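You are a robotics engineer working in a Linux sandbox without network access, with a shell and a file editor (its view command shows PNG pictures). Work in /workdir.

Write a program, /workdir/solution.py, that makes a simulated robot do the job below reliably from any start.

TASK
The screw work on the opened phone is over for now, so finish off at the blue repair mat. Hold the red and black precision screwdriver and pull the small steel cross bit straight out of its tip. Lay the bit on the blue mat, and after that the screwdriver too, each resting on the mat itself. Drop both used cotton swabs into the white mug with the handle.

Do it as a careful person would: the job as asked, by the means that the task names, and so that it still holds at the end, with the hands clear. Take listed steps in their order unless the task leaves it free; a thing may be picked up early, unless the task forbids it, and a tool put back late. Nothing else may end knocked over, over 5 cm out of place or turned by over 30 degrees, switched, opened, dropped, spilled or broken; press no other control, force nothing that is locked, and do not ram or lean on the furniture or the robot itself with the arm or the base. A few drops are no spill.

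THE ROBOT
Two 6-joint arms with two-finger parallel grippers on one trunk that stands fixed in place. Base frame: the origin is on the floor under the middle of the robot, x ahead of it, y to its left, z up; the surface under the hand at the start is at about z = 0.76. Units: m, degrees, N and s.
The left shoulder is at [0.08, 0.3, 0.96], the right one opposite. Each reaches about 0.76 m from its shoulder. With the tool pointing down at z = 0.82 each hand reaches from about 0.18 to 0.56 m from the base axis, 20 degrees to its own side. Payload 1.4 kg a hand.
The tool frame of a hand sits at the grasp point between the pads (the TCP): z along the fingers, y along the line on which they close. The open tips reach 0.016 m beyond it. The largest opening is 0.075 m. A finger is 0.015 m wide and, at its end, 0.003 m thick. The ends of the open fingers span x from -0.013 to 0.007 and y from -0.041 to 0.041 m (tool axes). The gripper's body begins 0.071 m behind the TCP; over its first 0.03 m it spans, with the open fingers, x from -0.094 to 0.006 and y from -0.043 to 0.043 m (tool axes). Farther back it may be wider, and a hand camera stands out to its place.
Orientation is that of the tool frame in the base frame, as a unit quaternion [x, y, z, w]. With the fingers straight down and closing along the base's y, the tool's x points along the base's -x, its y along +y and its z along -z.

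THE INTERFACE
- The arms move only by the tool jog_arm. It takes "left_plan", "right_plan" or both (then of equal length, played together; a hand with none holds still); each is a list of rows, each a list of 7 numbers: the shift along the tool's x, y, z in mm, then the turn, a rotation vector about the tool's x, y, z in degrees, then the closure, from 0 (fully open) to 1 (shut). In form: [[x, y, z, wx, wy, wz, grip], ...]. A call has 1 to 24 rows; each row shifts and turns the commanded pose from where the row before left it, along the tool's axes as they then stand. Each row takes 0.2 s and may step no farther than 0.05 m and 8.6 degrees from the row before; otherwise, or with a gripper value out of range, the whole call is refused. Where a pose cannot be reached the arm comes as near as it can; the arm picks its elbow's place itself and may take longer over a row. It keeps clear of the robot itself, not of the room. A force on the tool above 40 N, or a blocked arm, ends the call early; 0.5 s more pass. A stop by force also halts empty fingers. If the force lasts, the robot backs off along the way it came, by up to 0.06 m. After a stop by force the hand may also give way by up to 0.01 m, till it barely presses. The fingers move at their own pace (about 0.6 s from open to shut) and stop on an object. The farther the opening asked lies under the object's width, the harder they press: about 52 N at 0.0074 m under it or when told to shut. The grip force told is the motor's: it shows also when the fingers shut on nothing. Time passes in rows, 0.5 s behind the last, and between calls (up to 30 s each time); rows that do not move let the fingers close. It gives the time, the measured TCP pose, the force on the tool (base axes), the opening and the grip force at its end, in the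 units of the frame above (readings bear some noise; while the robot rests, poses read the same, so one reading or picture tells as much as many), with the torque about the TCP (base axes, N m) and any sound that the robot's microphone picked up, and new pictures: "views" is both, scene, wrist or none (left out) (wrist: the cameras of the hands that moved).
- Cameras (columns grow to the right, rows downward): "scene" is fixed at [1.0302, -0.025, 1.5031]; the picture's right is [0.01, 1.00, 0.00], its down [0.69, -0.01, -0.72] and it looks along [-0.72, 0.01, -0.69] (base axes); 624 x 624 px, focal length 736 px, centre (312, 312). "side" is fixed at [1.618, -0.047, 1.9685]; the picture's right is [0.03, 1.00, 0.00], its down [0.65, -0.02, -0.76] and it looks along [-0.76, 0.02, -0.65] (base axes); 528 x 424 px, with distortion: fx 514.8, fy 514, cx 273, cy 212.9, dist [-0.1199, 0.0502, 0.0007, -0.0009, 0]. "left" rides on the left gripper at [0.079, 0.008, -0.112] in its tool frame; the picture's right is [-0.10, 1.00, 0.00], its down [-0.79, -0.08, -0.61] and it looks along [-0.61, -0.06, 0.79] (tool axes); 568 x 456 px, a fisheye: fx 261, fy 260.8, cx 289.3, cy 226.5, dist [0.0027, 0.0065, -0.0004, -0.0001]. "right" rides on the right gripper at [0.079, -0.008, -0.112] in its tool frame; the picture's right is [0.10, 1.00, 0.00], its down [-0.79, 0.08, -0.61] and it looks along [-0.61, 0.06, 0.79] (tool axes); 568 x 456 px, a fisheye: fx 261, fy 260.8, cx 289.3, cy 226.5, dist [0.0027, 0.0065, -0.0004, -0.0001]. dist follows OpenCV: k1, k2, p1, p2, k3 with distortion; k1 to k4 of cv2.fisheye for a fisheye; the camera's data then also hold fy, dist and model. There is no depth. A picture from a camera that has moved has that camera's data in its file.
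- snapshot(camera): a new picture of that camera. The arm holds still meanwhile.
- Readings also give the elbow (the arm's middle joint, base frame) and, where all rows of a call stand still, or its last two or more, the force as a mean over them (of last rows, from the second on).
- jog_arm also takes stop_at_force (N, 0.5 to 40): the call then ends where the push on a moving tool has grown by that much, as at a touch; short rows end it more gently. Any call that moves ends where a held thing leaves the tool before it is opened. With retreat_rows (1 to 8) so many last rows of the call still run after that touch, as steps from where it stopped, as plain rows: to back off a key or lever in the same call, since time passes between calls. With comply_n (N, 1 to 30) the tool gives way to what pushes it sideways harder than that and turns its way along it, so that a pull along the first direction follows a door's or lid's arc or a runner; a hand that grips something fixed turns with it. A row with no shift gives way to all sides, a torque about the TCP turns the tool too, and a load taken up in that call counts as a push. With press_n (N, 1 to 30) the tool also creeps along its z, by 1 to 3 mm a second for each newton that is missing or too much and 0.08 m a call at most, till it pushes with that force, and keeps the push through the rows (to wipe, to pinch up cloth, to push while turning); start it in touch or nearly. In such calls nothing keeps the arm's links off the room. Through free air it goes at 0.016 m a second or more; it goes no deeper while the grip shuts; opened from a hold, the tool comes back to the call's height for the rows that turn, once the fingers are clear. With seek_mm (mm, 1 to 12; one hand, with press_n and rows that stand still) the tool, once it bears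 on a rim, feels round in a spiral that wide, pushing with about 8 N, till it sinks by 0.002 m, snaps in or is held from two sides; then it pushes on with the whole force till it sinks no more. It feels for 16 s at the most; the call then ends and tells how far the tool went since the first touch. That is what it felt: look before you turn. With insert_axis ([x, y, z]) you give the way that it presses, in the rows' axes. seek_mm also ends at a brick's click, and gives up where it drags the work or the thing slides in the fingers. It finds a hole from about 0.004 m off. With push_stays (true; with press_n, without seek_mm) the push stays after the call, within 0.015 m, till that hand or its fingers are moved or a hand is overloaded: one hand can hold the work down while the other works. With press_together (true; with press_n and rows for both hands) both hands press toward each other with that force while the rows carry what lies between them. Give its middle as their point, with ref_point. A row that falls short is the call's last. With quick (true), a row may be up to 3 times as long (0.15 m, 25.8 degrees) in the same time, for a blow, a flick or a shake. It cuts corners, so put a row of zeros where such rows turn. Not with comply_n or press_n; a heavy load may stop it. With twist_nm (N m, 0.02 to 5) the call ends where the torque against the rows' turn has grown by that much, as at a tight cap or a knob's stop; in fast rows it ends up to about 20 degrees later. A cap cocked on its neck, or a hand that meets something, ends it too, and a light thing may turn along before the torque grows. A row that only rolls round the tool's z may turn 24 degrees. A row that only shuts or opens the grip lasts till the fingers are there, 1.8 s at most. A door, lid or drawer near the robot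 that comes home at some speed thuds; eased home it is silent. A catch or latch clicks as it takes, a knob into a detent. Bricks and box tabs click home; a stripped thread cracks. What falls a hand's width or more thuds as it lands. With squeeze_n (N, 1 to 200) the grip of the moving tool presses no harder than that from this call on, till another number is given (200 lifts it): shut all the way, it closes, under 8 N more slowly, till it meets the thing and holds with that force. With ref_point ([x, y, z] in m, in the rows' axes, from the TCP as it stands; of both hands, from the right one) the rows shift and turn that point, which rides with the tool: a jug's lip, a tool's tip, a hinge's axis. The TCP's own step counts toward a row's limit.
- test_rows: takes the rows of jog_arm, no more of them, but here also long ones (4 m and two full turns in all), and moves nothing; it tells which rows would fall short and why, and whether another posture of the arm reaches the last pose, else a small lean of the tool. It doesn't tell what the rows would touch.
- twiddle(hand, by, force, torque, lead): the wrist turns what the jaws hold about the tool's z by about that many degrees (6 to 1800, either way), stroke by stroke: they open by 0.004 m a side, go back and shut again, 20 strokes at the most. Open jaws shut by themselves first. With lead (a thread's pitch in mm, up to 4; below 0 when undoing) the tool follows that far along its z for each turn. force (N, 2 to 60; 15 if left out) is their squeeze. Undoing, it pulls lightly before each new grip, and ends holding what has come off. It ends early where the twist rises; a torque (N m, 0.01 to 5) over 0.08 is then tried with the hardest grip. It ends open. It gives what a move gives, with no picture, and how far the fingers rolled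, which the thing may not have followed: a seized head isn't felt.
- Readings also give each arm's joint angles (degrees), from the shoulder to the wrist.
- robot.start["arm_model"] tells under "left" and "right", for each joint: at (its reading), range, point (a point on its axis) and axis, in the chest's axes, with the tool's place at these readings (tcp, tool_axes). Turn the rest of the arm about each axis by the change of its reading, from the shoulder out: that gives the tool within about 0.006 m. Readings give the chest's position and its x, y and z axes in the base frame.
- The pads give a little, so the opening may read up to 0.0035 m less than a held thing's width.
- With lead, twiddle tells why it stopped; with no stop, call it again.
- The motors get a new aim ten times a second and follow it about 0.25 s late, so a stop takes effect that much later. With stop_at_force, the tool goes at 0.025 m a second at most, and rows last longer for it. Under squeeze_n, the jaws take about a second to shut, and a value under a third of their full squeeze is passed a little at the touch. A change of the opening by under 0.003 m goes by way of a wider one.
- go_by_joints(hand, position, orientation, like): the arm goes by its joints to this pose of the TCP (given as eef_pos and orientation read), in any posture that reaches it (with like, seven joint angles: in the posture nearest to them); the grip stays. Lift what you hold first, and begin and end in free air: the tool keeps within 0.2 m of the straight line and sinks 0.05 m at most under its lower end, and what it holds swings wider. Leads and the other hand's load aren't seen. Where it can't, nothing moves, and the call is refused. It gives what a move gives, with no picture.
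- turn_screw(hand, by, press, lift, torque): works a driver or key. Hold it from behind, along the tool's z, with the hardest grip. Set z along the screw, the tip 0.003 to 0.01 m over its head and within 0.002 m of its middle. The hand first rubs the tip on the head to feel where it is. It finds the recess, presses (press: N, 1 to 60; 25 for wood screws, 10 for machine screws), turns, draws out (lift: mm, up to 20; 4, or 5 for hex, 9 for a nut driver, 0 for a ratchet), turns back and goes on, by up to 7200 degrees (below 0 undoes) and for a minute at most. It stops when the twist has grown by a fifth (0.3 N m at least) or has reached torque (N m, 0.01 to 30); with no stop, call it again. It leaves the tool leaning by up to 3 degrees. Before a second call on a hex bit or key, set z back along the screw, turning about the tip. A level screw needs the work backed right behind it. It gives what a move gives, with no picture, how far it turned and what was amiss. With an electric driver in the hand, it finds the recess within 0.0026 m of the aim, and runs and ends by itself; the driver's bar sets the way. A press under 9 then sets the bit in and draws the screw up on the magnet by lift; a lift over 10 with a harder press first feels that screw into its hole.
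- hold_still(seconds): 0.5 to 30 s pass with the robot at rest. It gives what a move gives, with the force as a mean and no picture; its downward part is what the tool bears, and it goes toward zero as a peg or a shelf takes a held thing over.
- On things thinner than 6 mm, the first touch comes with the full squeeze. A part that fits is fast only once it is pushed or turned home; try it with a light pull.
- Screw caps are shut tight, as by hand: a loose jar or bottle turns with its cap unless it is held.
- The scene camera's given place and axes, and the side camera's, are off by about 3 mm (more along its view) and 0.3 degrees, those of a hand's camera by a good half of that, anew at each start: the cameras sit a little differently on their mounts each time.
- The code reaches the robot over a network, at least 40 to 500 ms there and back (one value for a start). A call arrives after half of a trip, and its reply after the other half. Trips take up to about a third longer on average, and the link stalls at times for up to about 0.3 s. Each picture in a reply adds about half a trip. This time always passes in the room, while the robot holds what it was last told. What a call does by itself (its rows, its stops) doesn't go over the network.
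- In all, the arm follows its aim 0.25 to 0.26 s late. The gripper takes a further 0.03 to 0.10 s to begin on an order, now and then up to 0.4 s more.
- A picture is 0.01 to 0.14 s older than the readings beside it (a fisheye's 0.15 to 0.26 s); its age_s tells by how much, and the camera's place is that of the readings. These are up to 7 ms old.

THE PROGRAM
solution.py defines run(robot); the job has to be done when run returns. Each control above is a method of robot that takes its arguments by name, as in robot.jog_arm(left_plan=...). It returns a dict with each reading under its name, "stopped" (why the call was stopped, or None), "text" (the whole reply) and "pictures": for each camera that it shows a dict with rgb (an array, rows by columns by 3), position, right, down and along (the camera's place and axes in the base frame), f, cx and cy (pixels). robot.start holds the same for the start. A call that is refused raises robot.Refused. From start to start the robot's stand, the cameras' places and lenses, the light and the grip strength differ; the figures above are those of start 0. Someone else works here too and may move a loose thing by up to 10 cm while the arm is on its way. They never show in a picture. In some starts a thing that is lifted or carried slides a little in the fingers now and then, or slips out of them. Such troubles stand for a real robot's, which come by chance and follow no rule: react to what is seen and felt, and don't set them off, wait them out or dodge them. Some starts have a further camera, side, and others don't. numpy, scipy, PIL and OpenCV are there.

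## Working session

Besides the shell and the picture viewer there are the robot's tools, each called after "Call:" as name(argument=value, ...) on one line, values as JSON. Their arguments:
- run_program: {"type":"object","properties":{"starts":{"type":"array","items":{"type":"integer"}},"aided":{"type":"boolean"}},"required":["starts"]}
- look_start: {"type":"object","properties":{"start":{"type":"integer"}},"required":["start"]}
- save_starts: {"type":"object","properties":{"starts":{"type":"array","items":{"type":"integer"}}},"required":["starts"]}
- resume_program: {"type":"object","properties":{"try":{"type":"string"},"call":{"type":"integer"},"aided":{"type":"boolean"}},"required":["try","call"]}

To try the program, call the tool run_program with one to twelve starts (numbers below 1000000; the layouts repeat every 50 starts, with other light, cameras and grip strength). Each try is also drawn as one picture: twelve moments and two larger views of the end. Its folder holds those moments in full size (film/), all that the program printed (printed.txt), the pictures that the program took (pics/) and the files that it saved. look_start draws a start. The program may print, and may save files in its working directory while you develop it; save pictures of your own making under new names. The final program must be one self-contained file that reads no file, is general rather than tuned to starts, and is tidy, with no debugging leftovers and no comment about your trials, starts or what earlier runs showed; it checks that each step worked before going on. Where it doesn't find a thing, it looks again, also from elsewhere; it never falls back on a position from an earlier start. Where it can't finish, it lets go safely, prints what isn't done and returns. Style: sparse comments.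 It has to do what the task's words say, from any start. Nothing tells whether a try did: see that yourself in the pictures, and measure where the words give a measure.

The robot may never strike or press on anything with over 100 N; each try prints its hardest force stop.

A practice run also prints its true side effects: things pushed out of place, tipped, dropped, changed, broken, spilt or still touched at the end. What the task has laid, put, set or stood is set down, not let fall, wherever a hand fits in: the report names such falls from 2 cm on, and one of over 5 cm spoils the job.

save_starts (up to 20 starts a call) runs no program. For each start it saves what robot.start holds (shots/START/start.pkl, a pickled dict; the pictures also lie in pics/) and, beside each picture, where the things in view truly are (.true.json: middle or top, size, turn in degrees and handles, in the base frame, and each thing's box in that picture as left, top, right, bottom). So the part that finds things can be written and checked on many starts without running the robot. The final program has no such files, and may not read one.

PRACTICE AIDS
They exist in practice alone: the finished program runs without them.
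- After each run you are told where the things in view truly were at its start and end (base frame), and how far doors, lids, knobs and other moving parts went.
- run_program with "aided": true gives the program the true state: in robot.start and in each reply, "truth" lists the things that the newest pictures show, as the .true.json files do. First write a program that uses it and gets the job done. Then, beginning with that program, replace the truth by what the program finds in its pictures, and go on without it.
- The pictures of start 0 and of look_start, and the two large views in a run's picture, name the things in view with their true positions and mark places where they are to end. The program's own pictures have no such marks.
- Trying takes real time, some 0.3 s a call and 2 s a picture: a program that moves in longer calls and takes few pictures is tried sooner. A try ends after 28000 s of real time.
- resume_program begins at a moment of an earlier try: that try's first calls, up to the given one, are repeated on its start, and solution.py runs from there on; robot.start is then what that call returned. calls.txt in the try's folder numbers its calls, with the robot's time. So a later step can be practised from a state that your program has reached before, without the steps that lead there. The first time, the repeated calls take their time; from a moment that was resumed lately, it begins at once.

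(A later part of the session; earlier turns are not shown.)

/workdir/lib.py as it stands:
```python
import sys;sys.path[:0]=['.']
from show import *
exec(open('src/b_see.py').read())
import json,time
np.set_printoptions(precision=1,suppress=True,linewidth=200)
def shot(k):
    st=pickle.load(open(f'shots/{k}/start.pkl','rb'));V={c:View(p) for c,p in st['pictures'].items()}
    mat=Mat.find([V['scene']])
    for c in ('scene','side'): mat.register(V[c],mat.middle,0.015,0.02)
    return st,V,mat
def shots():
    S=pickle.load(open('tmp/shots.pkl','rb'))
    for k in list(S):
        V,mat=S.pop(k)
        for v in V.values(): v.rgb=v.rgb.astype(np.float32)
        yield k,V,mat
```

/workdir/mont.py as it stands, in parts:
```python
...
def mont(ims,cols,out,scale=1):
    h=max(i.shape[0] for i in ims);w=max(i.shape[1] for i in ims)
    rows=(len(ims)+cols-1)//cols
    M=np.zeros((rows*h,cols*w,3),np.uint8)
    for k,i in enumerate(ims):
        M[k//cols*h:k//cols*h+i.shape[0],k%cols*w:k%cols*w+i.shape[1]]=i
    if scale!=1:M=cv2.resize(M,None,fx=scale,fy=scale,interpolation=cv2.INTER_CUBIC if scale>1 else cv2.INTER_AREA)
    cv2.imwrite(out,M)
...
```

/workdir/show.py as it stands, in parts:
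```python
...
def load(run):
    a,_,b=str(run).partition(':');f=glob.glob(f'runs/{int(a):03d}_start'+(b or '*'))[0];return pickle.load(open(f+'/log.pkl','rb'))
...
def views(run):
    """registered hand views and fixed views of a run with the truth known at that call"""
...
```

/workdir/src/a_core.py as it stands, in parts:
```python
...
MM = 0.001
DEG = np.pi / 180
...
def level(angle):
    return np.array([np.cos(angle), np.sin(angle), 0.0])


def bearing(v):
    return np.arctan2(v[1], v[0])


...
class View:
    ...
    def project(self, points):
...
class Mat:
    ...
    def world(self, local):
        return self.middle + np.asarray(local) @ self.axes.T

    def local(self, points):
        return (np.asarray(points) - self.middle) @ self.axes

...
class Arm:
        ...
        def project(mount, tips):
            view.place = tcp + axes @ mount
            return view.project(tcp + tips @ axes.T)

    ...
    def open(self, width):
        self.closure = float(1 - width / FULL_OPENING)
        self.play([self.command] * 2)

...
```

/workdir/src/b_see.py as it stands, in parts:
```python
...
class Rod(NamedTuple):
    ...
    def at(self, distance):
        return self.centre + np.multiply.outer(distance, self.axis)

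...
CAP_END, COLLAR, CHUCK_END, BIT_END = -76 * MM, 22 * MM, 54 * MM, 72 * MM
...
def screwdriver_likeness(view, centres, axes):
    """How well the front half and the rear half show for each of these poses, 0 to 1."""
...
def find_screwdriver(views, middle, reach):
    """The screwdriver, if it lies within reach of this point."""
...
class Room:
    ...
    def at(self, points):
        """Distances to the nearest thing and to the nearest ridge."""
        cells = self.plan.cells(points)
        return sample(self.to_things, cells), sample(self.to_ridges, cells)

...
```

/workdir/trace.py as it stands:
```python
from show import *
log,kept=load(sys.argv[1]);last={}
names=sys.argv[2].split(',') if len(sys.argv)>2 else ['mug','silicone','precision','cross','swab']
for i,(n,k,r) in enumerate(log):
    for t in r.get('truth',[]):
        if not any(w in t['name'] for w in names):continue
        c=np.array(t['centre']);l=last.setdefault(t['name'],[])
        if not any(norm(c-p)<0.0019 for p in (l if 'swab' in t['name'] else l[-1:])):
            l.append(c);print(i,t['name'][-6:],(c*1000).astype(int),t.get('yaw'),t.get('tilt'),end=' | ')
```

Call:
run_program(starts=[5,6,7,8,9,12,13,14], aided=true)

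```text
start 5: the program ran to its end; ended at 221 s after 134 calls; force stops 0; side effects: none; picture: runs/010_start5/film.png
truly, at the start (base frame, m): precision screwdriver middle [0.277, -0.216, 0.772], turned 10.0 degrees; silicone repair mat middle [0.418, 0.028, 0.763], turned -90.0 degrees; used cotton swab middle [0.459, 0.037, 0.765], turned -69.0 degrees; mug middle [0.658, 0.004, 0.808], turned -90.0 degrees; used cotton swab middle [0.42, 0.099, 0.765], turned 147.0 degrees; pry pick middle [0.36, 0.348, 0.855], turned -80.0 degrees; foam pad case lid middle [0.378, 0.345, 0.851], turned to -0.0 degrees (shut 0.0, open 170.0); black foam pad middle [0.378, 0.345, 0.837], turned -109.0 degrees; pry pick case lid middle [0.382, 0.361, 0.873], turned to -0.0 degrees (shut 0.0, open 170.0); foam pad case middle [0.378, 0.345, 0.84], turned -109.0 degrees; plastic spacer frame middle [0.395, 0.338, 0.857], turned -100.0 degrees; pry pick case middle [0.382, 0.361, 0.862], turned -109.0 degrees; pry pick middle [0.365, 0.387, 0.855], turned 60.0 degrees; multimeter box lid middle [0.348, 0.389, 0.83], turned to -0.0 degrees (shut 0.0, open 150.0); black extension lead middle [0.451, -0.278, 0.765]; pry pick middle [0.412, 0.389, 0.855], turned -10.0 degrees
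truly, at the end (base frame, m): precision screwdriver middle [0.397, -0.124, 0.771], turned 87.0 degrees; silicone repair mat middle [0.418, 0.028, 0.763], turned -90.0 degrees; used cotton swab middle [0.669, 0.013, 0.8], turned -27.0 degrees; mug middle [0.658, 0.004, 0.808], turned -90.0 degrees; used cotton swab middle [0.671, 0.012, 0.813], turned 154.0 degrees; pry pick middle [0.36, 0.348, 0.855], turned -80.0 degrees; pry pick case lid middle [0.382, 0.361, 0.873], turned to -0.0 degrees (shut 0.0, open 170.0); foam pad case lid middle [0.378, 0.345, 0.851], turned to -0.0 degrees (shut 0.0, open 170.0); plastic spacer frame middle [0.395, 0.338, 0.857], turned -100.0 degrees; pry pick case middle [0.382, 0.361, 0.862], turned -109.0 degrees; black foam pad middle [0.378, 0.345, 0.837], turned -109.0 degrees; foam pad case middle [0.378, 0.345, 0.84], turned -109.0 degrees; pry pick middle [0.365, 0.387, 0.855], turned 60.0 degrees; multimeter box lid middle [0.348, 0.389, 0.83], turned to -0.0 degrees (shut 0.0, open 150.0); pry pick middle [0.412, 0.389, 0.855], turned -10.0 degrees; multimeter box middle [0.348, 0.389, 0.794], turned -88.0 degrees
truly, parts that move: foam pad case lid turns from 0 (shut) to 170 (open) degrees: -0 at the start, -0 to -0 on the way, -0 at the end; pry pick case lid turns from 0 (shut) to 170 (open) degrees: -0 at the start, -0 to -0 on the way, -0 at the end; multimeter box lid turns from 0 (shut) to 150 (open) degrees: -0 at the start, -0 to -0 on the way, -0 at the end; tweezer leaf turns from 3 (shut) to 0 (open) degrees: 3.2 at the start, 3.2 to 3.2 on the way, 3.2 at the end; screwdriver swivel cap turns from 0 (shut) to 360 (open) degrees: 0 at the start, -1.7 to 0 on the way, -0.6 at the end; battery plug turns from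 0 (shut) to 80 (open) degrees: -0 at the start, -0 to -0 on the way, -0 at the end; new battery plug turns from 0 (shut) to 80 (open) degrees: 80 at the start, 80 to 80 on the way, 80 at the end
The job is done.

start 6: the program ran to its end; ended at 239 s after 165 calls; force stops 0; side effects: none; picture: runs/010_start6/film.png
truly, at the start (base frame, m): precision screwdriver middle [0.327, -0.166, 0.772], turned 10.0 degrees; silicone repair mat middle [0.468, 0.078, 0.763], turned -90.0 degrees; used cotton swab middle [0.509, 0.087, 0.765], turned -69.0 degrees; mug middle [0.708, 0.054, 0.808], turned -90.0 degrees; used cotton swab middle [0.47, 0.149, 0.765], turned 147.0 degrees; pry pick middle [0.41, 0.398, 0.855], turned -80.0 degrees; plastic spacer frame middle [0.445, 0.388, 0.857], turned -100.0 degrees; foam pad case lid middle [0.428, 0.395, 0.851], turned to -0.0 degrees (shut 0.0, open 170.0); black foam pad middle [0.428, 0.395, 0.837], turned -109.0 degrees; foam pad case middle [0.428, 0.395, 0.84], turned -109.0 degrees; pry pick case lid middle [0.432, 0.411, 0.873], turned to -0.0 degrees (shut 0.0, open 170.0); pry pick case middle [0.432, 0.411, 0.862], turned -109.0 degrees; cracker middle [0.471, -0.365, 0.789], turned -133.0 degrees; thin black cable middle [0.373, -0.25, 0.763]; cracker middle [0.47, -0.362, 0.784], turned -129.0 degrees; plate middle [0.447, -0.368, 0.774], turned -90.0 degrees
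truly, at the end (base frame, m): precision screwdriver middle [0.44, -0.082, 0.771], turned -88.0 degrees; silicone repair mat middle [0.468, 0.078, 0.763], turned -90.0 degrees; used cotton swab middle [0.721, 0.067, 0.8], turned -20.0 degrees; mug middle [0.708, 0.054, 0.808], turned -90.0 degrees; used cotton swab middle [0.726, 0.07, 0.803], turned 158.0 degrees; plastic spacer frame middle [0.445, 0.388, 0.857], turned -100.0 degrees; pry pick middle [0.41, 0.398, 0.855], turned -80.0 degrees; foam pad case lid middle [0.428, 0.395, 0.851], turned to -0.0 degrees (shut 0.0, open 170.0); pry pick case lid middle [0.432, 0.411, 0.873], turned to -0.0 degrees (shut 0.0, open 170.0); pry pick case middle [0.432, 0.411, 0.862], turned -109.0 degrees; black foam pad middle [0.428, 0.395, 0.837], turned -109.0 degrees; foam pad case middle [0.428, 0.395, 0.84], turned -109.0 degrees; pry pick middle [0.415, 0.437, 0.855], turned 60.0 degrees; pry pick middle [0.462, 0.439, 0.855], turned -10.0 degrees; multimeter box lid middle [0.398, 0.439, 0.83], turned to -0.0 degrees (shut 0.0, open 150.0); cracker middle [0.471, -0.365, 0.789], turned -133.0 degrees
truly, parts that move: foam pad case lid turns from 0 (shut) to 170 (open) degrees: -0 at the start, -0 to -0 on the way, -0 at the end; pry pick case lid turns from 0 (shut) to 170 (open) degrees: -0 at the start, -0 to -0 on the way, -0 at the end; multimeter box lid turns from 0 (shut) to 150 (open) degrees: -0 at the start, -0 to -0 on the way, -0 at the end; tweezer leaf turns from 3 (shut) to 0 (open) degrees: 3.2 at the start, 3.2 to 3.2 on the way, 3.2 at the end; screwdriver swivel cap turns from 0 (shut) to 360 (open) degrees: 0 at the start, -3.5 to 7.3 on the way, -0.2 at the end; battery plug turns from 0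 (shut) to 80 (open) degrees: -0 at the start, -0 to -0 on the way, -0 at the end; new battery plug turns from 0 (shut) to 80 (open) degrees: 80 at the start, 80 to 80 on the way, 80 at the end
pull_bit: stopped in row 9 (right hand): the held thing left the tool; the commanded pose is now the measured one
pull_bit: stopped in row 7 (right hand): the held thing left the tool; the commanded pose is now the measured one
The job is done.

start 7: the program ran to its end; ended at 252 s after 171 calls; force stops 0; side effects: none; picture: runs/010_start7/film.png
truly, at the start (base frame, m): precision screwdriver middle [0.227, -0.216, 0.772], turned 10.0 degrees; silicone repair mat middle [0.368, 0.028, 0.763], turned -90.0 degrees; used cotton swab middle [0.409, 0.037, 0.765], turned -69.0 degrees; mug middle [0.608, 0.004, 0.808], turned -90.0 degrees; used cotton swab middle [0.37, 0.099, 0.765], turned 147.0 degrees; plastic spacer frame middle [0.345, 0.338, 0.857], turned -100.0 degrees; foam pad case lid middle [0.328, 0.345, 0.851], turned to -0.0 degrees (shut 0.0, open 170.0); pry pick case lid middle [0.332, 0.361, 0.873], turned to -0.0 degrees (shut 0.0, open 170.0); pry pick case middle [0.332, 0.361, 0.862], turned -109.0 degrees; solder paste box middle [0.437, 0.351, 0.815], turned -81.0 degrees; black foam pad middle [0.328, 0.345, 0.837], turned -109.0 degrees; foam pad case middle [0.328, 0.345, 0.84], turned -109.0 degrees; pry pick middle [0.362, 0.389, 0.855], turned -10.0 degrees; pry pick middle [0.31, 0.348, 0.855], turned -80.0 degrees; pry pick middle [0.315, 0.387, 0.855], turned 60.0 degrees; black extension lead middle [0.401, -0.278, 0.765]
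truly, at the end (base frame, m): precision screwdriver middle [0.227, -0.216, 0.772], turned 10.0 degrees; silicone repair mat middle [0.368, 0.028, 0.763], turned -90.0 degrees; used cotton swab middle [0.617, 0.011, 0.799], turned -29.0 degrees; mug middle [0.608, 0.004, 0.808], turned -90.0 degrees; used cotton swab middle [0.617, 0.017, 0.799], turned 150.0 degrees; plastic spacer frame middle [0.345, 0.338, 0.857], turned -100.0 degrees; pry pick case lid middle [0.332, 0.361, 0.873], turned to -0.0 degrees (shut 0.0, open 170.0); foam pad case lid middle [0.328, 0.345, 0.851], turned to -0.0 degrees (shut 0.0, open 170.0); pry pick case middle [0.332, 0.361, 0.862], turned -109.0 degrees; pry pick middle [0.362, 0.389, 0.855], turned -10.0 degrees; pry pick middle [0.31, 0.348, 0.855], turned -80.0 degrees; black foam pad middle [0.328, 0.345, 0.837], turned -109.0 degrees; foam pad case middle [0.328, 0.345, 0.84], turned -109.0 degrees; solder paste box middle [0.437, 0.351, 0.815], turned -81.0 degrees; pry pick middle [0.315, 0.387, 0.855], turned 60.0 degrees; multimeter box lid middle [0.298, 0.389, 0.83], turned to -0.0 degrees (shut 0.0, open 150.0)
truly, parts that move: foam pad case lid turns from 0 (shut) to 170 (open) degrees: -0 at the start, -0 to -0 on the way, -0 at the end; pry pick case lid turns from 0 (shut) to 170 (open) degrees: -0 at the start, -0 to -0 on the way, -0 at the end; multimeter box lid turns from 0 (shut) to 150 (open) degrees: -0 at the start, -0 to -0 on the way, -0 at the end; tweezer leaf turns from 3 (shut) to 0 (open) degrees: 3.2 at the start, 3.2 to 3.2 on the way, 3.2 at the end; screwdriver swivel cap turns from 0 (shut) to 360 (open) degrees: 0 at the start, 0 to 0 on the way, 0 at the end; new battery plug turns from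 0 (shut) to 80 (open) degrees: 80 at the start, 80 to 80 on the way, 80 at the end
pull_bit: the right hand has no clear way there
pull_bit: the right hand has no clear way there
pull_bit: the right hand has no clear way there
pull_bit: the right hand has no clear way there
pull_bit: the right hand has no clear way there
pull_bit: the right hand has no clear way there
pull_bit: the right hand has no clear way there
pull_bit: the right hand has no clear way there
lay_screwdriver: the right hand has no clear way there
lay_screwdriver: the right hand has no clear way there
lay_screwdriver: the right hand has no clear way there
lay_screwdriver: the right hand has no clear way there
lay_screwdriver: the right hand has no clear way there
lay_screwdriver: the right hand has no clear way there
Not done: pull the bit, lay the bit, lay the screwdriver

start 8: the program ran to its end; ended at 206 s after 133 calls; force stops 0; side effects: none; picture: runs/010_start8/film.png
truly, at the start (base frame, m): precision screwdriver middle [0.227, -0.166, 0.772], turned 10.0 degrees; silicone repair mat middle [0.368, 0.078, 0.763], turned -90.0 degrees; used cotton swab middle [0.409, 0.087, 0.765], turned -69.0 degrees; mug middle [0.608, 0.054, 0.808], turned -90.0 degrees; used cotton swab middle [0.37, 0.149, 0.765], turned 147.0 degrees; plastic spacer frame middle [0.345, 0.388, 0.857], turned -100.0 degrees; wrapper scrap middle [0.389, -0.35, 0.791], turned -131.0 degrees; cracker middle [0.371, -0.365, 0.789], turned -133.0 degrees; cracker middle [0.37, -0.362, 0.784], turned -129.0 degrees; cracker middle [0.37, -0.36, 0.78], turned -131.0 degrees; foam pad case lid middle [0.328, 0.395, 0.851], turned to -0.0 degrees (shut 0.0, open 170.0); scouring pad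 middle [0.449, 0.295, 0.77]; cracker middle [0.369, -0.357, 0.775], turned -134.0 degrees; black foam pad middle [0.328, 0.395, 0.837], turned -109.0 degrees; cracker middle [0.369, -0.355, 0.771], turned -131.0 degrees; foam pad case middle [0.328, 0.395, 0.84], turned -109.0 degrees
truly, at the end (base frame, m): precision screwdriver middle [0.347, -0.069, 0.771], turned 102.0 degrees; silicone repair mat middle [0.368, 0.078, 0.763], turned -90.0 degrees; used cotton swab middle [0.619, 0.064, 0.8], turned -24.0 degrees; mug middle [0.608, 0.054, 0.808], turned -90.0 degrees; used cotton swab middle [0.619, 0.059, 0.812], turned 149.0 degrees; plastic spacer frame middle [0.345, 0.388, 0.857], turned -100.0 degrees; pry pick case lid middle [0.332, 0.411, 0.873], turned to -0.0 degrees (shut 0.0, open 170.0); foam pad case lid middle [0.328, 0.395, 0.851], turned to -0.0 degrees (shut 0.0, open 170.0); pry pick case middle [0.332, 0.411, 0.862], turned -109.0 degrees; wrapper scrap middle [0.389, -0.35, 0.791], turned -131.0 degrees; black foam pad middle [0.328, 0.395, 0.837], turned -109.0 degrees; foam pad case middle [0.328, 0.395, 0.84], turned -109.0 degrees; pry pick middle [0.31, 0.398, 0.855], turned -80.0 degrees; cracker middle [0.371, -0.365, 0.789], turned -133.0 degrees; pry pick middle [0.362, 0.439, 0.855], turned -10.0 degrees; solder paste box middle [0.437, 0.401, 0.815], turned -81.0 degrees
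truly, parts that move: foam pad case lid turns from 0 (shut) to 170 (open) degrees: -0 at the start, -0 to -0 on the way, -0 at the end; pry pick case lid turns from 0 (shut) to 170 (open) degrees: -0 at the start, -0 to -0 on the way, -0 at the end; tweezer leaf turns from 3 (shut) to 0 (open) degrees: 3.2 at the start, 3.2 to 3.2 on the way, 3.2 at the end; screwdriver swivel cap turns from 0 (shut) to 360 (open) degrees: 0 at the start, 0 to 3.8 on the way, 0.8 at the end; battery plug turns from 0 (shut) to 80 (open) degrees: -0 at the start, -0 to -0 on the way, -0 at the end; new battery plug turns from 0 (shut) to 80 (open) degrees: 80 at the start, 80 to 80 on the way, 80 at the end
The job is done.

start 9: the program ran to its end; ended at 247 s after 154 calls; force stops 0; side effects: none; picture: runs/010_start9/film.png
truly, at the start (base frame, m): precision screwdriver middle [0.277, -0.166, 0.772], turned 10.0 degrees; silicone repair mat middle [0.418, 0.078, 0.763], turned -90.0 degrees; used cotton swab middle [0.459, 0.087, 0.765], turned -69.0 degrees; mug middle [0.658, 0.054, 0.808], turned -90.0 degrees; used cotton swab middle [0.42, 0.149, 0.765], turned 147.0 degrees; pry pick middle [0.36, 0.398, 0.855], turned -80.0 degrees; wrapper scrap middle [0.439, -0.35, 0.791], turned -131.0 degrees; cracker middle [0.421, -0.365, 0.789], turned -133.0 degrees; cracker middle [0.42, -0.362, 0.784], turned -129.0 degrees; cracker middle [0.42, -0.36, 0.78], turned -131.0 degrees; foam pad case lid middle [0.378, 0.395, 0.851], turned to -0.0 degrees (shut 0.0, open 170.0); cracker middle [0.419, -0.357, 0.775], turned -134.0 degrees; plastic spacer frame middle [0.395, 0.388, 0.857], turned -100.0 degrees; cracker middle [0.419, -0.355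, 0.771], turned -131.0 degrees; black foam pad middle [0.378, 0.395, 0.837], turned -109.0 degrees; foam pad case middle [0.378, 0.395, 0.84], turned -109.0 degrees
truly, at the end (base frame, m): precision screwdriver middle [0.455, -0.008, 0.771], turned 5.0 degrees; silicone repair mat middle [0.418, 0.078, 0.763], turned -90.0 degrees; used cotton swab middle [0.668, 0.061, 0.8], turned -23.0 degrees; mug middle [0.658, 0.054, 0.808], turned -90.0 degrees; used cotton swab middle [0.663, 0.062, 0.801], turned 157.0 degrees; pry pick middle [0.36, 0.398, 0.855], turned -80.0 degrees; foam pad case lid middle [0.378, 0.395, 0.851], turned to -0.0 degrees (shut 0.0, open 170.0); plastic spacer frame middle [0.395, 0.388, 0.857], turned -100.0 degrees; pry pick case lid middle [0.382, 0.411, 0.873], turned to -0.0 degrees (shut 0.0, open 170.0); pry pick case middle [0.382, 0.411, 0.862], turned -109.0 degrees; black foam pad middle [0.378, 0.395, 0.837], turned -109.0 degrees; foam pad case middle [0.378, 0.395, 0.84], turned -109.0 degrees; wrapper scrap middle [0.439, -0.35, 0.791], turned -131.0 degrees; cracker middle [0.421, -0.365, 0.789], turned -133.0 degrees; pry pick middle [0.365, 0.437, 0.855], turned 60.0 degrees; cracker middle [0.42, -0.362, 0.784], turned -129.0 degrees
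truly, parts that move: foam pad case lid turns from 0 (shut) to 170 (open) degrees: -0 at the start, -0 to -0 on the way, -0 at the end; pry pick case lid turns from 0 (shut) to 170 (open) degrees: -0 at the start, -0 to -0 on the way, -0 at the end; tweezer leaf turns from 3 (shut) to 0 (open) degrees: 3.2 at the start, 3.2 to 3.2 on the way, 3.2 at the end; screwdriver swivel cap turns from 0 (shut) to 360 (open) degrees: 0 at the start, 0 to 1.5 on the way, 0.8 at the end; battery plug turns from 0 (shut) to 80 (open) degrees: -0 at the start, -0 to -0 on the way, -0 at the end; new battery plug turns from 0 (shut) to 80 (open) degrees: 80 at the start, 80 to 80 on the way, 80 at the end; multimeter box lid turns from 0 (shut) to 150 (open) degrees: -0 at the start, -0 to -0 on the way, -0 at the end
lay_bit: stopped in row 9 (left hand): the held thing left the tool; the commanded pose is now the measured one
drop_swabs: the fingers shut on nothing
The job is done.

start 12: the program ran to its end; ended at 203 s after 134 calls; force stops 0; side effects: none; picture: runs/010_start12/film.png
truly, at the start (base frame, m): precision screwdriver middle [0.227, -0.216, 0.772], turned 10.0 degrees; silicone repair mat middle [0.368, 0.028, 0.763], turned -90.0 degrees; used cotton swab middle [0.409, 0.037, 0.765], turned -69.0 degrees; mug middle [0.608, 0.004, 0.808], turned -90.0 degrees; used cotton swab middle [0.37, 0.099, 0.765], turned 147.0 degrees; plastic spacer frame middle [0.345, 0.338, 0.857], turned -100.0 degrees; foam pad case lid middle [0.328, 0.345, 0.851], turned to -0.0 degrees (shut 0.0, open 170.0); pry pick case lid middle [0.332, 0.361, 0.873], turned to -0.0 degrees (shut 0.0, open 170.0); pry pick case middle [0.332, 0.361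, 0.862], turned -109.0 degrees; solder paste box middle [0.437, 0.351, 0.815], turned -81.0 degrees; black foam pad middle [0.328, 0.345, 0.837], turned -109.0 degrees; foam pad case middle [0.328, 0.345, 0.84], turned -109.0 degrees; pry pick middle [0.362, 0.389, 0.855], turned -10.0 degrees; pry pick middle [0.31, 0.348, 0.855], turned -80.0 degrees; pry pick middle [0.315, 0.387, 0.855], turned 60.0 degrees; black extension lead middle [0.401, -0.278, 0.765]
truly, at the end (base frame, m): precision screwdriver middle [0.342, -0.129, 0.771], turned 91.0 degrees; silicone repair mat middle [0.368, 0.028, 0.763], turned -90.0 degrees; mug middle [0.608, 0.004, 0.808], turned -90.0 degrees; used cotton swab middle [0.613, 0.008, 0.8], turned 146.0 degrees; plastic spacer frame middle [0.345, 0.338, 0.857], turned -100.0 degrees; pry pick case lid middle [0.332, 0.361, 0.873], turned to -0.0 degrees (shut 0.0, open 170.0); foam pad case lid middle [0.328, 0.345, 0.851], turned to -0.0 degrees (shut 0.0, open 170.0); pry pick case middle [0.332, 0.361, 0.862], turned -109.0 degrees; pry pick middle [0.362, 0.389, 0.855], turned -10.0 degrees; pry pick middle [0.31, 0.348, 0.855], turned -80.0 degrees; black foam pad middle [0.328, 0.345, 0.837], turned -109.0 degrees; foam pad case middle [0.328, 0.345, 0.84], turned -109.0 degrees; pry pick middle [0.315, 0.387, 0.855], turned 60.0 degrees; solder paste box middle [0.437, 0.351, 0.815], turned -81.0 degrees; multimeter box lid middle [0.298, 0.389, 0.83], turned to -0.0 degrees (shut 0.0, open 150.0); tool case lid middle [0.455, 0.39, 0.801], turned to -0.0 degrees (shut 0.0, open 110.0)
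truly, parts that move: foam pad case lid turns from 0 (shut) to 170 (open) degrees: -0 at the start, -0 to -0 on the way, -0 at the end; pry pick case lid turns from 0 (shut) to 170 (open) degrees: -0 at the start, -0 to -0 on the way, -0 at the end; multimeter box lid turns from 0 (shut) to 150 (open) degrees: -0 at the start, -0 to -0 on the way, -0 at the end; tweezer leaf turns from 3 (shut) to 0 (open) degrees: 3.2 at the start, 3.2 to 3.2 on the way, 3.2 at the end; screwdriver swivel cap turns from 0 (shut) to 360 (open) degrees: 0 at the start, 0 to 1.1 on the way, 1 at the end; battery plug turns from 0 (shut) to 80 (open) degrees: -0 at the start, -0 to -0 on the way, -0 at the end; new battery plug turns from 0 (shut) to 80 (open) degrees: 80 at the start, 80 to 80 on the way, 80 at the end; tool case lid turns from 0 (shut) to 110 (open) degrees: -0 at the start, -0 to -0 on the way, -0 at the end
The job is done.

start 13: the program ran to its end; ended at 221 s after 170 calls; force stops 0; side effects: none; picture: runs/010_start13/film.png
truly, at the start (base frame, m): precision screwdriver middle [0.227, -0.166, 0.772], turned 10.0 degrees; silicone repair mat middle [0.368, 0.078, 0.763], turned -90.0 degrees; used cotton swab middle [0.409, 0.087, 0.765], turned -69.0 degrees; mug middle [0.608, 0.054, 0.808], turned -90.0 degrees; used cotton swab middle [0.37, 0.149, 0.765], turned 147.0 degrees; plastic spacer frame middle [0.345, 0.388, 0.857], turned -100.0 degrees; wrapper scrap middle [0.389, -0.35, 0.791], turned -131.0 degrees; cracker middle [0.371, -0.365, 0.789], turned -133.0 degrees; cracker middle [0.37, -0.362, 0.784], turned -129.0 degrees; foam pad case lid middle [0.328, 0.395, 0.851], turned to -0.0 degrees (shut 0.0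, open 170.0); cracker middle [0.37, -0.36, 0.78], turned -131.0 degrees; cracker middle [0.369, -0.357, 0.775], turned -134.0 degrees; scouring pad middle [0.449, 0.295, 0.77]; black foam pad middle [0.328, 0.395, 0.837], turned -109.0 degrees; foam pad case middle [0.328, 0.395, 0.84], turned -109.0 degrees; pry pick case lid middle [0.332, 0.411, 0.873], turned to -0.0 degrees (shut 0.0, open 170.0)
truly, at the end (base frame, m): precision screwdriver middle [0.227, -0.166, 0.772], turned 10.0 degrees; silicone repair mat middle [0.368, 0.078, 0.763], turned -90.0 degrees; used cotton swab middle [0.619, 0.061, 0.8], turned -27.0 degrees; mug middle [0.608, 0.054, 0.808], turned -90.0 degrees; used cotton swab middle [0.615, 0.064, 0.801], turned 153.0 degrees; plastic spacer frame middle [0.345, 0.388, 0.857], turned -100.0 degrees; pry pick case lid middle [0.332, 0.411, 0.873], turned to -0.0 degrees (shut 0.0, open 170.0); foam pad case lid middle [0.328, 0.395, 0.851], turned to -0.0 degrees (shut 0.0, open 170.0); pry pick case middle [0.332, 0.411, 0.862], turned -109.0 degrees; black foam pad middle [0.328, 0.395, 0.837], turned -109.0 degrees; foam pad case middle [0.328, 0.395, 0.84], turned -109.0 degrees; pry pick middle [0.31, 0.398, 0.855], turned -80.0 degrees; pry pick middle [0.362, 0.439, 0.855], turned -10.0 degrees; solder paste box middle [0.437, 0.401, 0.815], turned -81.0 degrees; wrapper scrap middle [0.389, -0.35, 0.791], turned -131.0 degrees; cracker middle [0.371, -0.365, 0.789], turned -133.0 degrees
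truly, parts that move: foam pad case lid turns from 0 (shut) to 170 (open) degrees: -0 at the start, -0 to -0 on the way, -0 at the end; pry pick case lid turns from 0 (shut) to 170 (open) degrees: -0 at the start, -0 to -0 on the way, -0 at the end; tweezer leaf turns from 3 (shut) to 0 (open) degrees: 3.2 at the start, 3.2 to 3.2 on the way, 3.2 at the end; screwdriver swivel cap turns from 0 (shut) to 360 (open) degrees: 0 at the start, 0 to 0 on the way, 0 at the end; new battery plug turns from 0 (shut) to 80 (open) degrees: 80 at the start, 80 to 80 on the way, 80 at the end
pull_bit: the right hand has no clear way there
pull_bit: the right hand has no clear way there
pull_bit: the right hand has no clear way there
pull_bit: the right hand has no clear way there
pull_bit: the right hand has no clear way there
pull_bit: the right hand has no clear way there
pull_bit: the right hand has no clear way there
pull_bit: the right hand has no clear way there
lay_screwdriver: the right hand has no clear way there
lay_screwdriver: the right hand has no clear way there
lay_screwdriver: the right hand has no clear way there
lay_screwdriver: the right hand has no clear way there
lay_screwdriver: the right hand has no clear way there
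lay_screwdriver: the right hand has no clear way there
Not done: pull the bit, lay the bit, lay the screwdriver

start 14: the program ran to its end; ended at 306 s after 156 calls; force stops 0; side effects: none; picture: runs/010_start14/film.png
truly, at the start (base frame, m): precision screwdriver middle [0.277, -0.166, 0.772], turned 10.0 degrees; silicone repair mat middle [0.418, 0.078, 0.763], turned -90.0 degrees; used cotton swab middle [0.459, 0.087, 0.765], turned -69.0 degrees; mug middle [0.658, 0.054, 0.808], turned -90.0 degrees; used cotton swab middle [0.42, 0.149, 0.765], turned 147.0 degrees; pry pick middle [0.36, 0.398, 0.855], turned -80.0 degrees; wrapper scrap middle [0.439, -0.35, 0.791], turned -131.0 degrees; cracker middle [0.421, -0.365, 0.789], turned -133.0 degrees; cracker middle [0.42, -0.362, 0.784], turned -129.0 degrees; cracker middle [0.42, -0.36, 0.78], turned -131.0 degrees; foam pad case lid middle [0.378, 0.395, 0.851], turned to -0.0 degrees (shut 0.0, open 170.0); cracker middle [0.419, -0.357, 0.775], turned -134.0 degrees; plastic spacer frame middle [0.395, 0.388, 0.857], turned -100.0 degrees; cracker middle [0.419, -0.355, 0.771], turned -131.0 degrees; black foam pad middle [0.378, 0.395, 0.837], turned -109.0 degrees; foam pad case middle [0.378, 0.395, 0.84], turned -109.0 degrees
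truly, at the end (base frame, m): precision screwdriver middle [0.397, -0.075, 0.771], turned 96.0 degrees; silicone repair mat middle [0.418, 0.078, 0.763], turned -90.0 degrees; mug middle [0.658, 0.054, 0.808], turned -90.0 degrees; pry pick middle [0.36, 0.398, 0.855], turned -80.0 degrees; foam pad case lid middle [0.378, 0.395, 0.851], turned to -0.0 degrees (shut 0.0, open 170.0); plastic spacer frame middle [0.395, 0.388, 0.857], turned -100.0 degrees; pry pick case lid middle [0.382, 0.411, 0.873], turned to -0.0 degrees (shut 0.0, open 170.0); pry pick case middle [0.382, 0.411, 0.862], turned -109.0 degrees; black foam pad middle [0.378, 0.395, 0.837], turned -109.0 degrees; foam pad case middle [0.378, 0.395, 0.84], turned -109.0 degrees; wrapper scrap middle [0.439, -0.35, 0.791], turned -131.0 degrees; cracker middle [0.421, -0.365, 0.789], turned -133.0 degrees; cracker middle [0.42, -0.362, 0.784], turned -129.0 degrees; pry pick middle [0.365, 0.437, 0.855], turned 60.0 degrees; cracker middle [0.42, -0.36, 0.78], turned -131.0 degrees; cracker middle [0.419, -0.357, 0.775], turned -134.0 degrees
truly, parts that move: foam pad case lid turns from 0 (shut) to 170 (open) degrees: -0 at the start, -0 to -0 on the way, -0 at the end; pry pick case lid turns from 0 (shut) to 170 (open) degrees: -0 at the start, -0 to -0 on the way, -0 at the end; tweezer leaf turns from 3 (shut) to 0 (open) degrees: 3.2 at the start, 3.2 to 3.2 on the way, 3.2 at the end; screwdriver swivel cap turns from 0 (shut) to 360 (open) degrees: 0 at the start, -1.6 to 0.5 on the way, 0.5 at the end; battery plug turns from 0 (shut) to 80 (open) degrees: -0 at the start, -0 to -0 on the way, -0 at the end; new battery plug turns from 0 (shut) to 80 (open) degrees: 80 at the start,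 80 to 80 on the way, 80 at the end; multimeter box lid turns from 0 (shut) to 150 (open) degrees: -0 at the start, -0 to -0 on the way, -0 at the end
drop_swabs: stopped in row 9 (left hand): the held thing left the tool; the commanded pose is now the measured one
The job is done.
```

```bash
cd /workdir; for s in 7 13 8 12; do echo == $s; awk -F'[][]' '$2>=11 && $2<=27' runs/010_start$s/dbg.txt | cut -c1-150 | head -16; done; python3 - <<'E'
import pickle
log,_=pickle.load(open('/workdir/runs/010_start7/log.pkl','rb'))
print(log[0][2]['arm_model']['right'])
E
```

```text
== 7
[11] look right ok jump (-3.5 -4.7 -5.2) 0.5 mount (-1.8 0.5 -1.0) 1
[11] SURVEY [0.3665, 0.0245, 0.766] 360 mug (235.0 -8.0 95.0)
[12] look right ok jump (-0.1 -0.0 -0.0) 0 mount (-1.8 0.6 -1.0) 2
[14] FAIL take the right hand has no clear way there
[16] move left (-20.0 135.0 96.0) err (0.6 -1.3 -0.4) F1 q [ 26  13 118  34  91   3] t 26.1
[18] look right ok jump (0.3 -0.3 0.1) 0.1 mount (-1.8 0.6 -1.0) 3
[20] FAIL take the right hand has no clear way there
[22] move left (-20.0 135.0 96.0) err (-0.5 -0.3 0.2) F1 q [ 26  13 119  34  91   3] t 33.7
[24] look right ok jump (-0.0 -0.1 -0.1) 0 mount (-1.8 0.6 -1.0) 4
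[26] FAIL take the right hand has no clear way there
== 13
[11] look right ok jump (-1.1 -1.2 -4.6) 0.7 mount (-0.7 0.4 -0.4) 1
[11] SURVEY [0.365, 0.0695, 0.766] 360 mug (235.0 -8.0 95.0)
[12] look right ok jump (-0.0 0.0 -0.0) 0.1 mount (-0.7 0.4 -0.4) 2
[14] FAIL take the right hand has no clear way there
[16] move left (-20.0 135.0 96.0) err (0.5 -0.4 0.2) F2 q [ 18   4 128  27  90   2] t 22.8
[18] look right ok jump (-0.0 0.2 0.1) 0.1 mount (-0.7 0.3 -0.3) 3
[20] FAIL take the right hand has no clear way there
[22] move left (-20.0 135.0 96.0) err (-0.5 0.1 -0.0) F2 q [ 18   4 128  27  90   2] t 29.6
[24] look right ok jump (0.1 0.1 -0.0) 0 mount (-0.6 0.3 -0.3) 4
[26] FAIL take the right hand has no clear way there
== 8
[11] look right ok jump (3.5 0.4 -1.0) 0.6 mount (1.0 -0.9 0.5) 1
[11] SURVEY [0.3665, 0.0785, 0.766] 360 mug (237.0 -8.0 95.0)
[12] look right ok jump (0.2 0.0 -0.1) 0 mount (1.0 -0.9 0.5) 2
[16] move right (-140.2 -259.5 94.3) err (0.6 1.0 1.2) F2 q [ 22  -9 143  49  90 110] t 25.4
[17] move right (-140.2 -259.5 75.6) err (-1.2 0.2 -0.6) F3 q [ 22  -6 145  44  90 110] t 27.1
[18] look right ok jump (-0.5 0.8 3.3) 0.8 mount (1.0 -0.9 0.5) 2
[18] TRACK_SCREWDRIVER Rod((-141.4 -244.2 11.8) h92 s3 L0)
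[19] move right (-140.8 -259.2 41.1) err (-2.3 0.0 -0.9) F2 q [ 22   2 149  33  90 107] t 29.6
[20] look right ok jump (0.1 -0.2 -0.4) 0.2 mount (1.0 -0.9 0.5) 2
[20] TRACK_SCREWDRIVER Rod((-141.6 -243.3 12.8) h92 s2 L0)
[21] move right (-141.0 -258.3 27.2) err (-0.6 0.1 -0.2) F1 q [ 22   6 150  28  90 107] t 32.4
[21] settle right (-0.2 0.6 -0.2) -> (-0.2 0.6 -0.2) 0
[22] move right (-141.0 -258.3 20.2) err (-0.3 -0.7 -0.8) F2 q [ 22   8 151  26  90 107] t 34.2
[23] SHUT right 0.0152 36.2
[23] TAKE Rod((-141.6 -243.3 12.8) h92 s2 L0) held Rod((15.5 0.0 6.6) h0 s-3 L0)
[24] move right (-141.5 -258.9 28.4) err (0.8 0.2 0.5) F2 q [ 22   5 150  29  90 107] t 37.7
== 12
[11] look right ok jump (3.5 -1.6 -3.4) 0.8 mount (-0.0 -0.6 -0.1) 1
[11] SURVEY [0.371, 0.0245, 0.766] 0 mug (237.0 -6.0 95.0)
[12] look right ok jump (-0.0 -0.1 -0.1) 0 mount (-0.0 -0.6 -0.1) 2
[16] move right (-140.7 -259.4 90.6) err (0.7 0.8 0.4) F1 q [  9 -16 147  48  92  97] t 24.9
[17] move right (-140.7 -259.4 75.5) err (-1.6 -1.0 -1.0) F2 q [  9 -14 150  43  92  97] t 26.5
[18] look right ok jump (-0.1 -0.4 4.8) 1.1 mount (-0.0 -0.6 -0.1) 2
[18] TRACK_SCREWDRIVER Rod((-141.4 -243.3 12.0) h92 s2 L0)
[19] move right (-140.8 -258.3 41.5) err (-0.4 -0.9 -1.1) F1 q [ 10  -5 155  31  92 100] t 29
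[20] look right ok jump (-0.4 0.1 -0.7) 0.5 mount (-0.0 -0.6 -0.1) 2
[20] TRACK_SCREWDRIVER Rod((-141.5 -243.3 11.7) h92 s1 L0)
[21] move right (-140.8 -258.3 26.4) err (-0.4 0.5 -0.8) F1 q [ 10  -1 156  25  92 100] t 31.9
[21] settle right (-0.6 0.4 -0.8) -> (-0.6 0.4 -0.8) 0
[22] move right (-140.8 -258.3 19.4) err (-1.2 -0.3 -0.3) F1 q [ 10   1 157  23  92 100] t 33.6
[23] SHUT right 0.015 38.8
[23] TAKE Rod((-141.5 -243.3 11.7) h92 s1 L0) held Rod((15.0 0.0 7.6) h0 s-1 L0)
[24] move right (-141.0 -258.3 28.4) err (2.0 0.1 0.9) F1 q [ 10  -2 156  26  92 100] t 37
{'at': [0.34, 26.69, 0.0, 93.05, 59.74, 89.9, -0.36], 'range': [[-148.0, 173.0], [-88.0, 118.0], [0.0, 0.0], [2.0, 175.0], [-88.0, 88.0], [2.0, 178.0], [-118.0, 118.0]], 'point': [[0.06, -0.3, -0.0409], [0.08, -0.2999, 0.0], [0.08, -0.2999, 0.0], [0.1986, -0.2992, 0.2359], [0.4411, -0.2977, 0.1664], [0.4812, -0.2975, 0.0928], [0.4421, -0.2977, 0.0571]], 'axis': [[0.0, 0.0, 1.0], [-0.0058, 1.0, 0.0], [0.0, 0.0, 0.0], [-0.0058, 1.0, 0.0], [-0.0058, 1.0, 0.0], [-0.9999, -0.0058, -0.0091], [0.0091, 0.0018, -1.0]], 'slides': [False, False, False, False, False, False, False], 'tcp': [0.3993, -0.298, -0.0743], 'tool_axes': [[-0.9999, -0.0121, -0.0091], [-0.0121, 0.9999, 0.0017], [0.0091, 0.0018, -1.0]]}
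```

```bash
cd /workdir && cat > tmp/u5.py <<'E'
import sys;sys.path[:0]=['.']
from lib import *
ims=[]
for run in ('10:7','10:13'):
    mat,off,V=views(run)
    vs=[v for i,c,v,t in V if i in (12,13,14)]
    s=find_screwdriver(vs,mat.middle,.4);print(mat.local(s.centre)/MM,bearing(s.axis)/DEG)
    true=Rod(mat.world(np.array([-141.5,-243.3,6])*MM),level(92.5*DEG))
    for v in vs:
        print([np.round(np.ravel(screwdriver_likeness(v,r.centre[None],r.axis[None])),2).tolist() for r in (s,true)])
        im=np.uint8(v.rgb[...,::-1]).copy();cv2.polylines(im,[np.int32(v.project(s.at(np.array([CAP_END,CHUCK_END]))))],0,(0,255,0));ims.append(im)
mont(ims,3,'tmp/a.png',.8)
E
python3 tmp/u5.py
```

```text
[-70.9 366.    5.9] 69.68933794374682
[[0.0, 0.0], [0.0, 0.0]]
[[0.27000001072883606, 0.44999998807907104], [0.0, 0.8299999833106995]]
[[0.019999999552965164, 0.18000000715255737], [0.25999999046325684, 0.5899999737739563]]
[-76.2 302.1   6.2] -71.5899730630025
[[0.0, 0.0], [0.0, 0.0]]
[[0.0, 0.4399999976158142], [0.0, 0.7900000214576721]]
[[0.5400000214576721, 0.5099999904632568], [0.0, 0.5099999904632568]]
```

View /workdir/tmp/a.png

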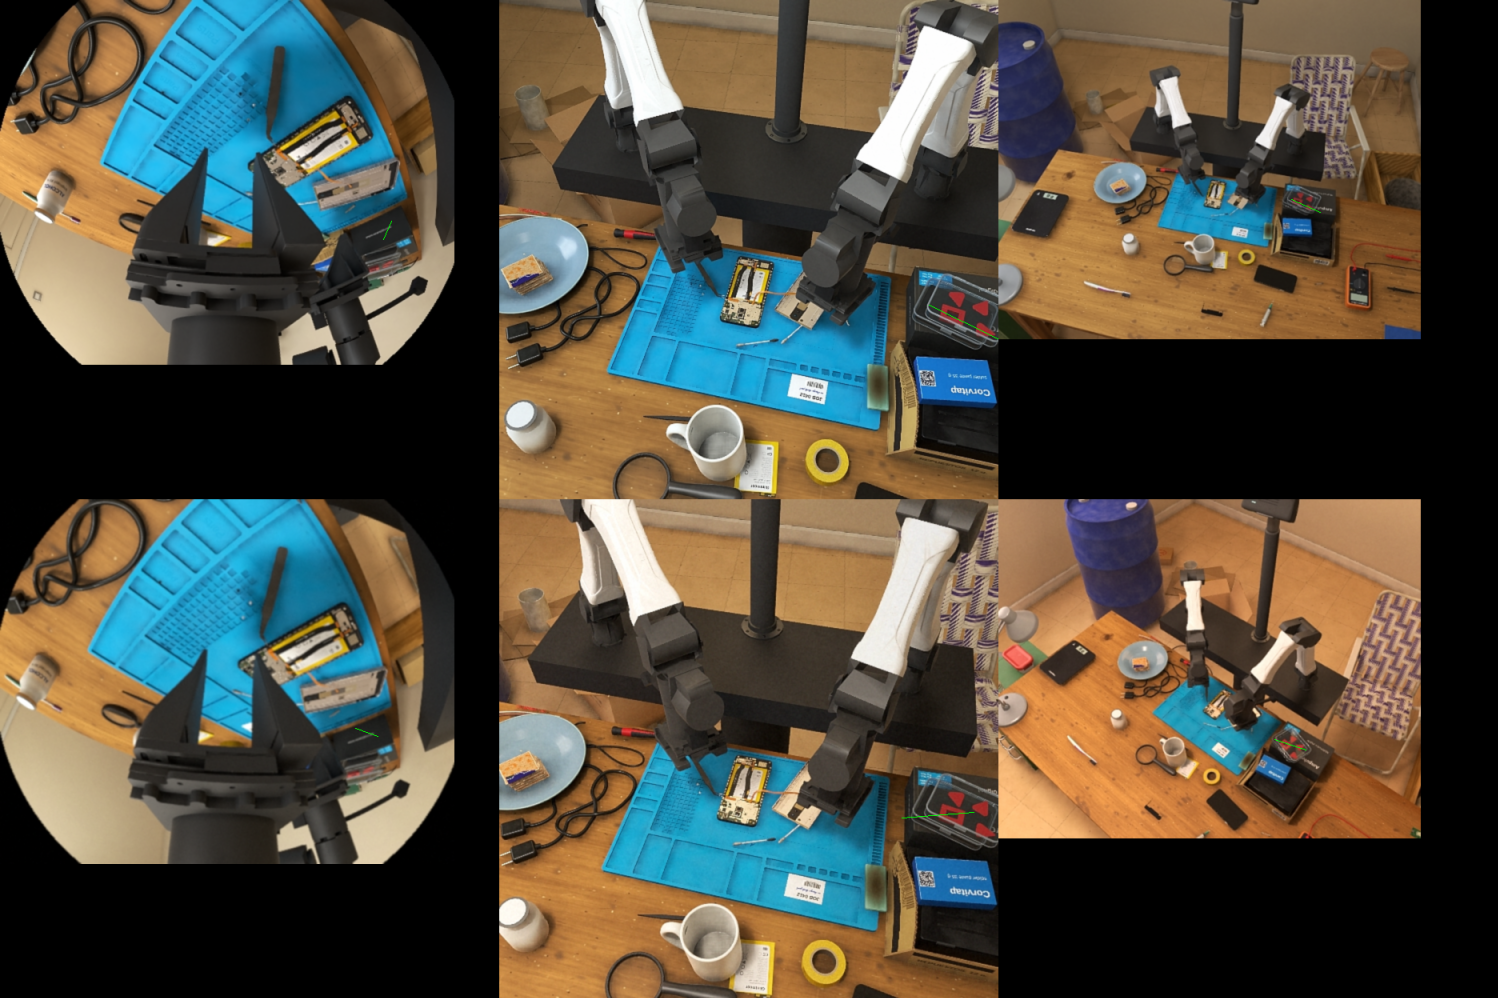

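```bash
cd /workdir && for s in 9 14; do python3 trace.py 10:$s cross,swab,mug; echo; echo; done; python3 trace.py 10:6 precision,cross; echo; grep -h -E "SHUT left|FAIL|NOTE" runs/010_start{9,14}/dbg.txt | cut -c1-100; awk -F'[][]' '$2>=42 && $2<=52' runs/010_start9/dbg.txt | cut -c1-150
```

```text
0 n swab [459  87 765] -69.0 30 | 0 mug [658  54 808] -90.0 4 | 0 n swab [420 149 765] 147.0 29 | 10 ss bit [ 274 -108  775] 10.0 87 | 25 ss bit [ 275 -108  786] 10.0 87 | 26 ss bit [294 -72 798] 9.0 87 | 27 ss bit [459 -28 798] 77.0 89 | 41 ss bit [451 -22 800] 78.0 88 | 42 ss bit [441 -45 808] 53.0 86 | 43 ss bit [446 -56 799] 55.0 76 | 45 ss bit [521 -68 765] 3.0 90 | 83 n swab [459  89 768] -70.0 2 | 84 n swab [458  90 793] -69.0 2 | 85 n swab [543 107 931] -22.0 35 | 89 n swab [663  67 936] -22.0 70 | 93 n swab [661  64 883] -23.0 70 | 97 n swab [668  61 800] -23.0 57 | 111 n swab [421 147 765] 145.0 29 | 128 n swab [421 147 767] 145.0 15 | 129 n swab [448 129 773] 145.0 4 | 130 n swab [447 129 793] 145.0 4 | 131 n swab [529 115 923] 158.0 35 | 135 n swab [660  70 922] 157.0 70 | 139 n swab [655  66 869] 157.0 70 | 143 n swab [663  62 801] 157.0 56 | 

0 n swab [459  87 765] -69.0 30 | 0 mug [658  54 808] -90.0 4 | 0 n swab [420 149 765] 147.0 29 | 10 ss bit [ 274 -108  775] 10.0 87 | 25 ss bit [ 276 -107  785] 9.0 87 | 26 ss bit [294 -73 799] 8.0 87 | 27 ss bit [453 -32 799] 76.0 89 | 42 ss bit [453 -33 797] 75.0 89 | 43 ss bit [425 -23 795] 75.0 88 | 45 ss bit [424 -20 791] 82.0 89 | 47 ss bit [425 -22 773] 83.0 89 | 50 ss bit [427 -23 770] 83.0 89 | 51 ss bit [427 -24 765] 83.0 90 | 84 n swab [457  87 767] -69.0 55 | 85 n swab [458  87 793] -69.0 56 | 86 n swab [540 114 932] -21.0 62 | 90 n swab [660  66 938] -21.0 79 | 94 n swab [659  67 882] -21.0 79 | 98 n swab [667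  64 799] -21.0 72 | 113 n swab [421 149 771] 146.0 4 | 114 n swab [448 128 766] 142.0 30 | 130 n swab [448 129 768] 142.0 30 | 131 n swab [466 115 772] 142.0 30 | 132 n swab [466 115 794] 142.0 30 | 133 n swab [532 118 927] 159.0 46 | 137 n swab [657  69 929] 158.0 74 | 138 n swab [656  69 927] 158.0 74 | 141 n swab [654  70 876] 159.0 74 | 145 n swab [663  66 800] 157.0 60 | 

0 driver [ 327 -166  772] 10.0 87 | 10 ss bit [ 324 -108  775] 10.0 87 | 23 ss bit [ 322 -108  775] 11.0 87 | 24 driver [ 329 -165  782] 11.0 87 | 24 ss bit [ 324 -107  785] 11.0 87 | 25 driver [ 347 -131  798] 11.0 87 | 25 ss bit [342 -73 801] 11.0 87 | 26 driver [ 389 -116  774] 15.0 91 | 26 ss bit [372 -60 773] 15.0 91 | 41 driver [ 389 -116  782] 15.0 91 | 41 ss bit [372 -60 781] 15.0 91 | 42 driver [406 -88 773] -154.0 92 | 42 ss bit [385 -34 771] -154.0 92 | 57 driver [406 -89 780] -155.0 91 | 57 ss bit [384 -34 778] -155.0 91 | 58 driver [417 -51 798] -155.0 91 | 58 ss bit [396   4 796] -155.0 91 | 59 driver [542 -69 797] 67.0 88 | 59 ss bit [490 -41 799] 67.0 88 | 75 driver [538 -65 798] 69.0 88 | 75 ss bit [469 -54 765] 96.0 90 | 78 driver [ 536 -116  795] 70.0 88 | 88 driver [439 -80 799] -91.0 89 | 90 driver [438 -82 784] -92.0 89 | 91 driver [440 -82 772] -91.0 89 | 
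[40] SHUT left 0.0032 34.2
[42] NOTE heard: pop
[45] NOTE stopped in row 9 (left hand): the held thing left the tool; the commanded pose is now the 
[45] FAIL move stopped in row 9 (left hand): the held thing left the tool; the commanded pose is now
[82] SHUT left 0.0011 24.5
[111] SHUT left 0 31.3
[111] FAIL take the fingers shut on nothing
[127] SHUT left 0.0007 51.8
[42] SHUT left 0.0032 33
[43] NOTE heard: pop
[83] SHUT left 0.0008 53.3
[112] SHUT left 0.0008 52.6
[114] NOTE stopped in row 9 (left hand): the held thing left the tool; the commanded pose is now the
[114] FAIL move stopped in row 9 (left hand): the held thing left the tool; the commanded pose is no
[129] SHUT left 0.0008 40.4
[42] NOTE heard: pop
[42] move right (101.3 -198.9 45.8) err (-12.0 28.3 11.2) F7 q [10 56 73 36 47 33] t 67.5
[43] move left (1.4 -98.6 41.6) err (4.7 -22.8 6.3) F3 q [43 50 72 40 97 34] t 71.3
[44] look left ok jump (-2.5 -3.2 0.7) 0.7 mount (-1.1 1.0 -0.6) 2
[45] NOTE stopped in row 9 (left hand): the held thing left the tool; the commanded pose is now the measured one
[45] FAIL move stopped in row 9 (left hand): the held thing left the tool; the commanded pose is now the 
[47] move left (-2.8 -101.0 64.5) err (-0.3 0.5 -1.7) F8 q [43 48 71 47 99 35] t 77.3
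[48] look left ok jump (1.7 3.9 -1.0) 0.6 mount (-0.9 0.9 -0.8) 4
[49] move left (-1.3 -96.6 96.0) err (-0.4 1.2 -1.2) F3 q [42 46 67 53 99 34] t 79.9
[50] move left (32.6 -68.9 96.0) err (-0.4 0.1 -1.7) F2 q [38 48 64 52 91  0] t 82.5
[51] look left ok jump (-1.2 -1.9 0.1) 0.2 mount (-0.7 0.9 -1.2) 6
[52] move left (31.0 -70.8 156.0) err (1.1 0.8 -2.7) F1 q [38 48 50 65 92  0] t 85.4
```

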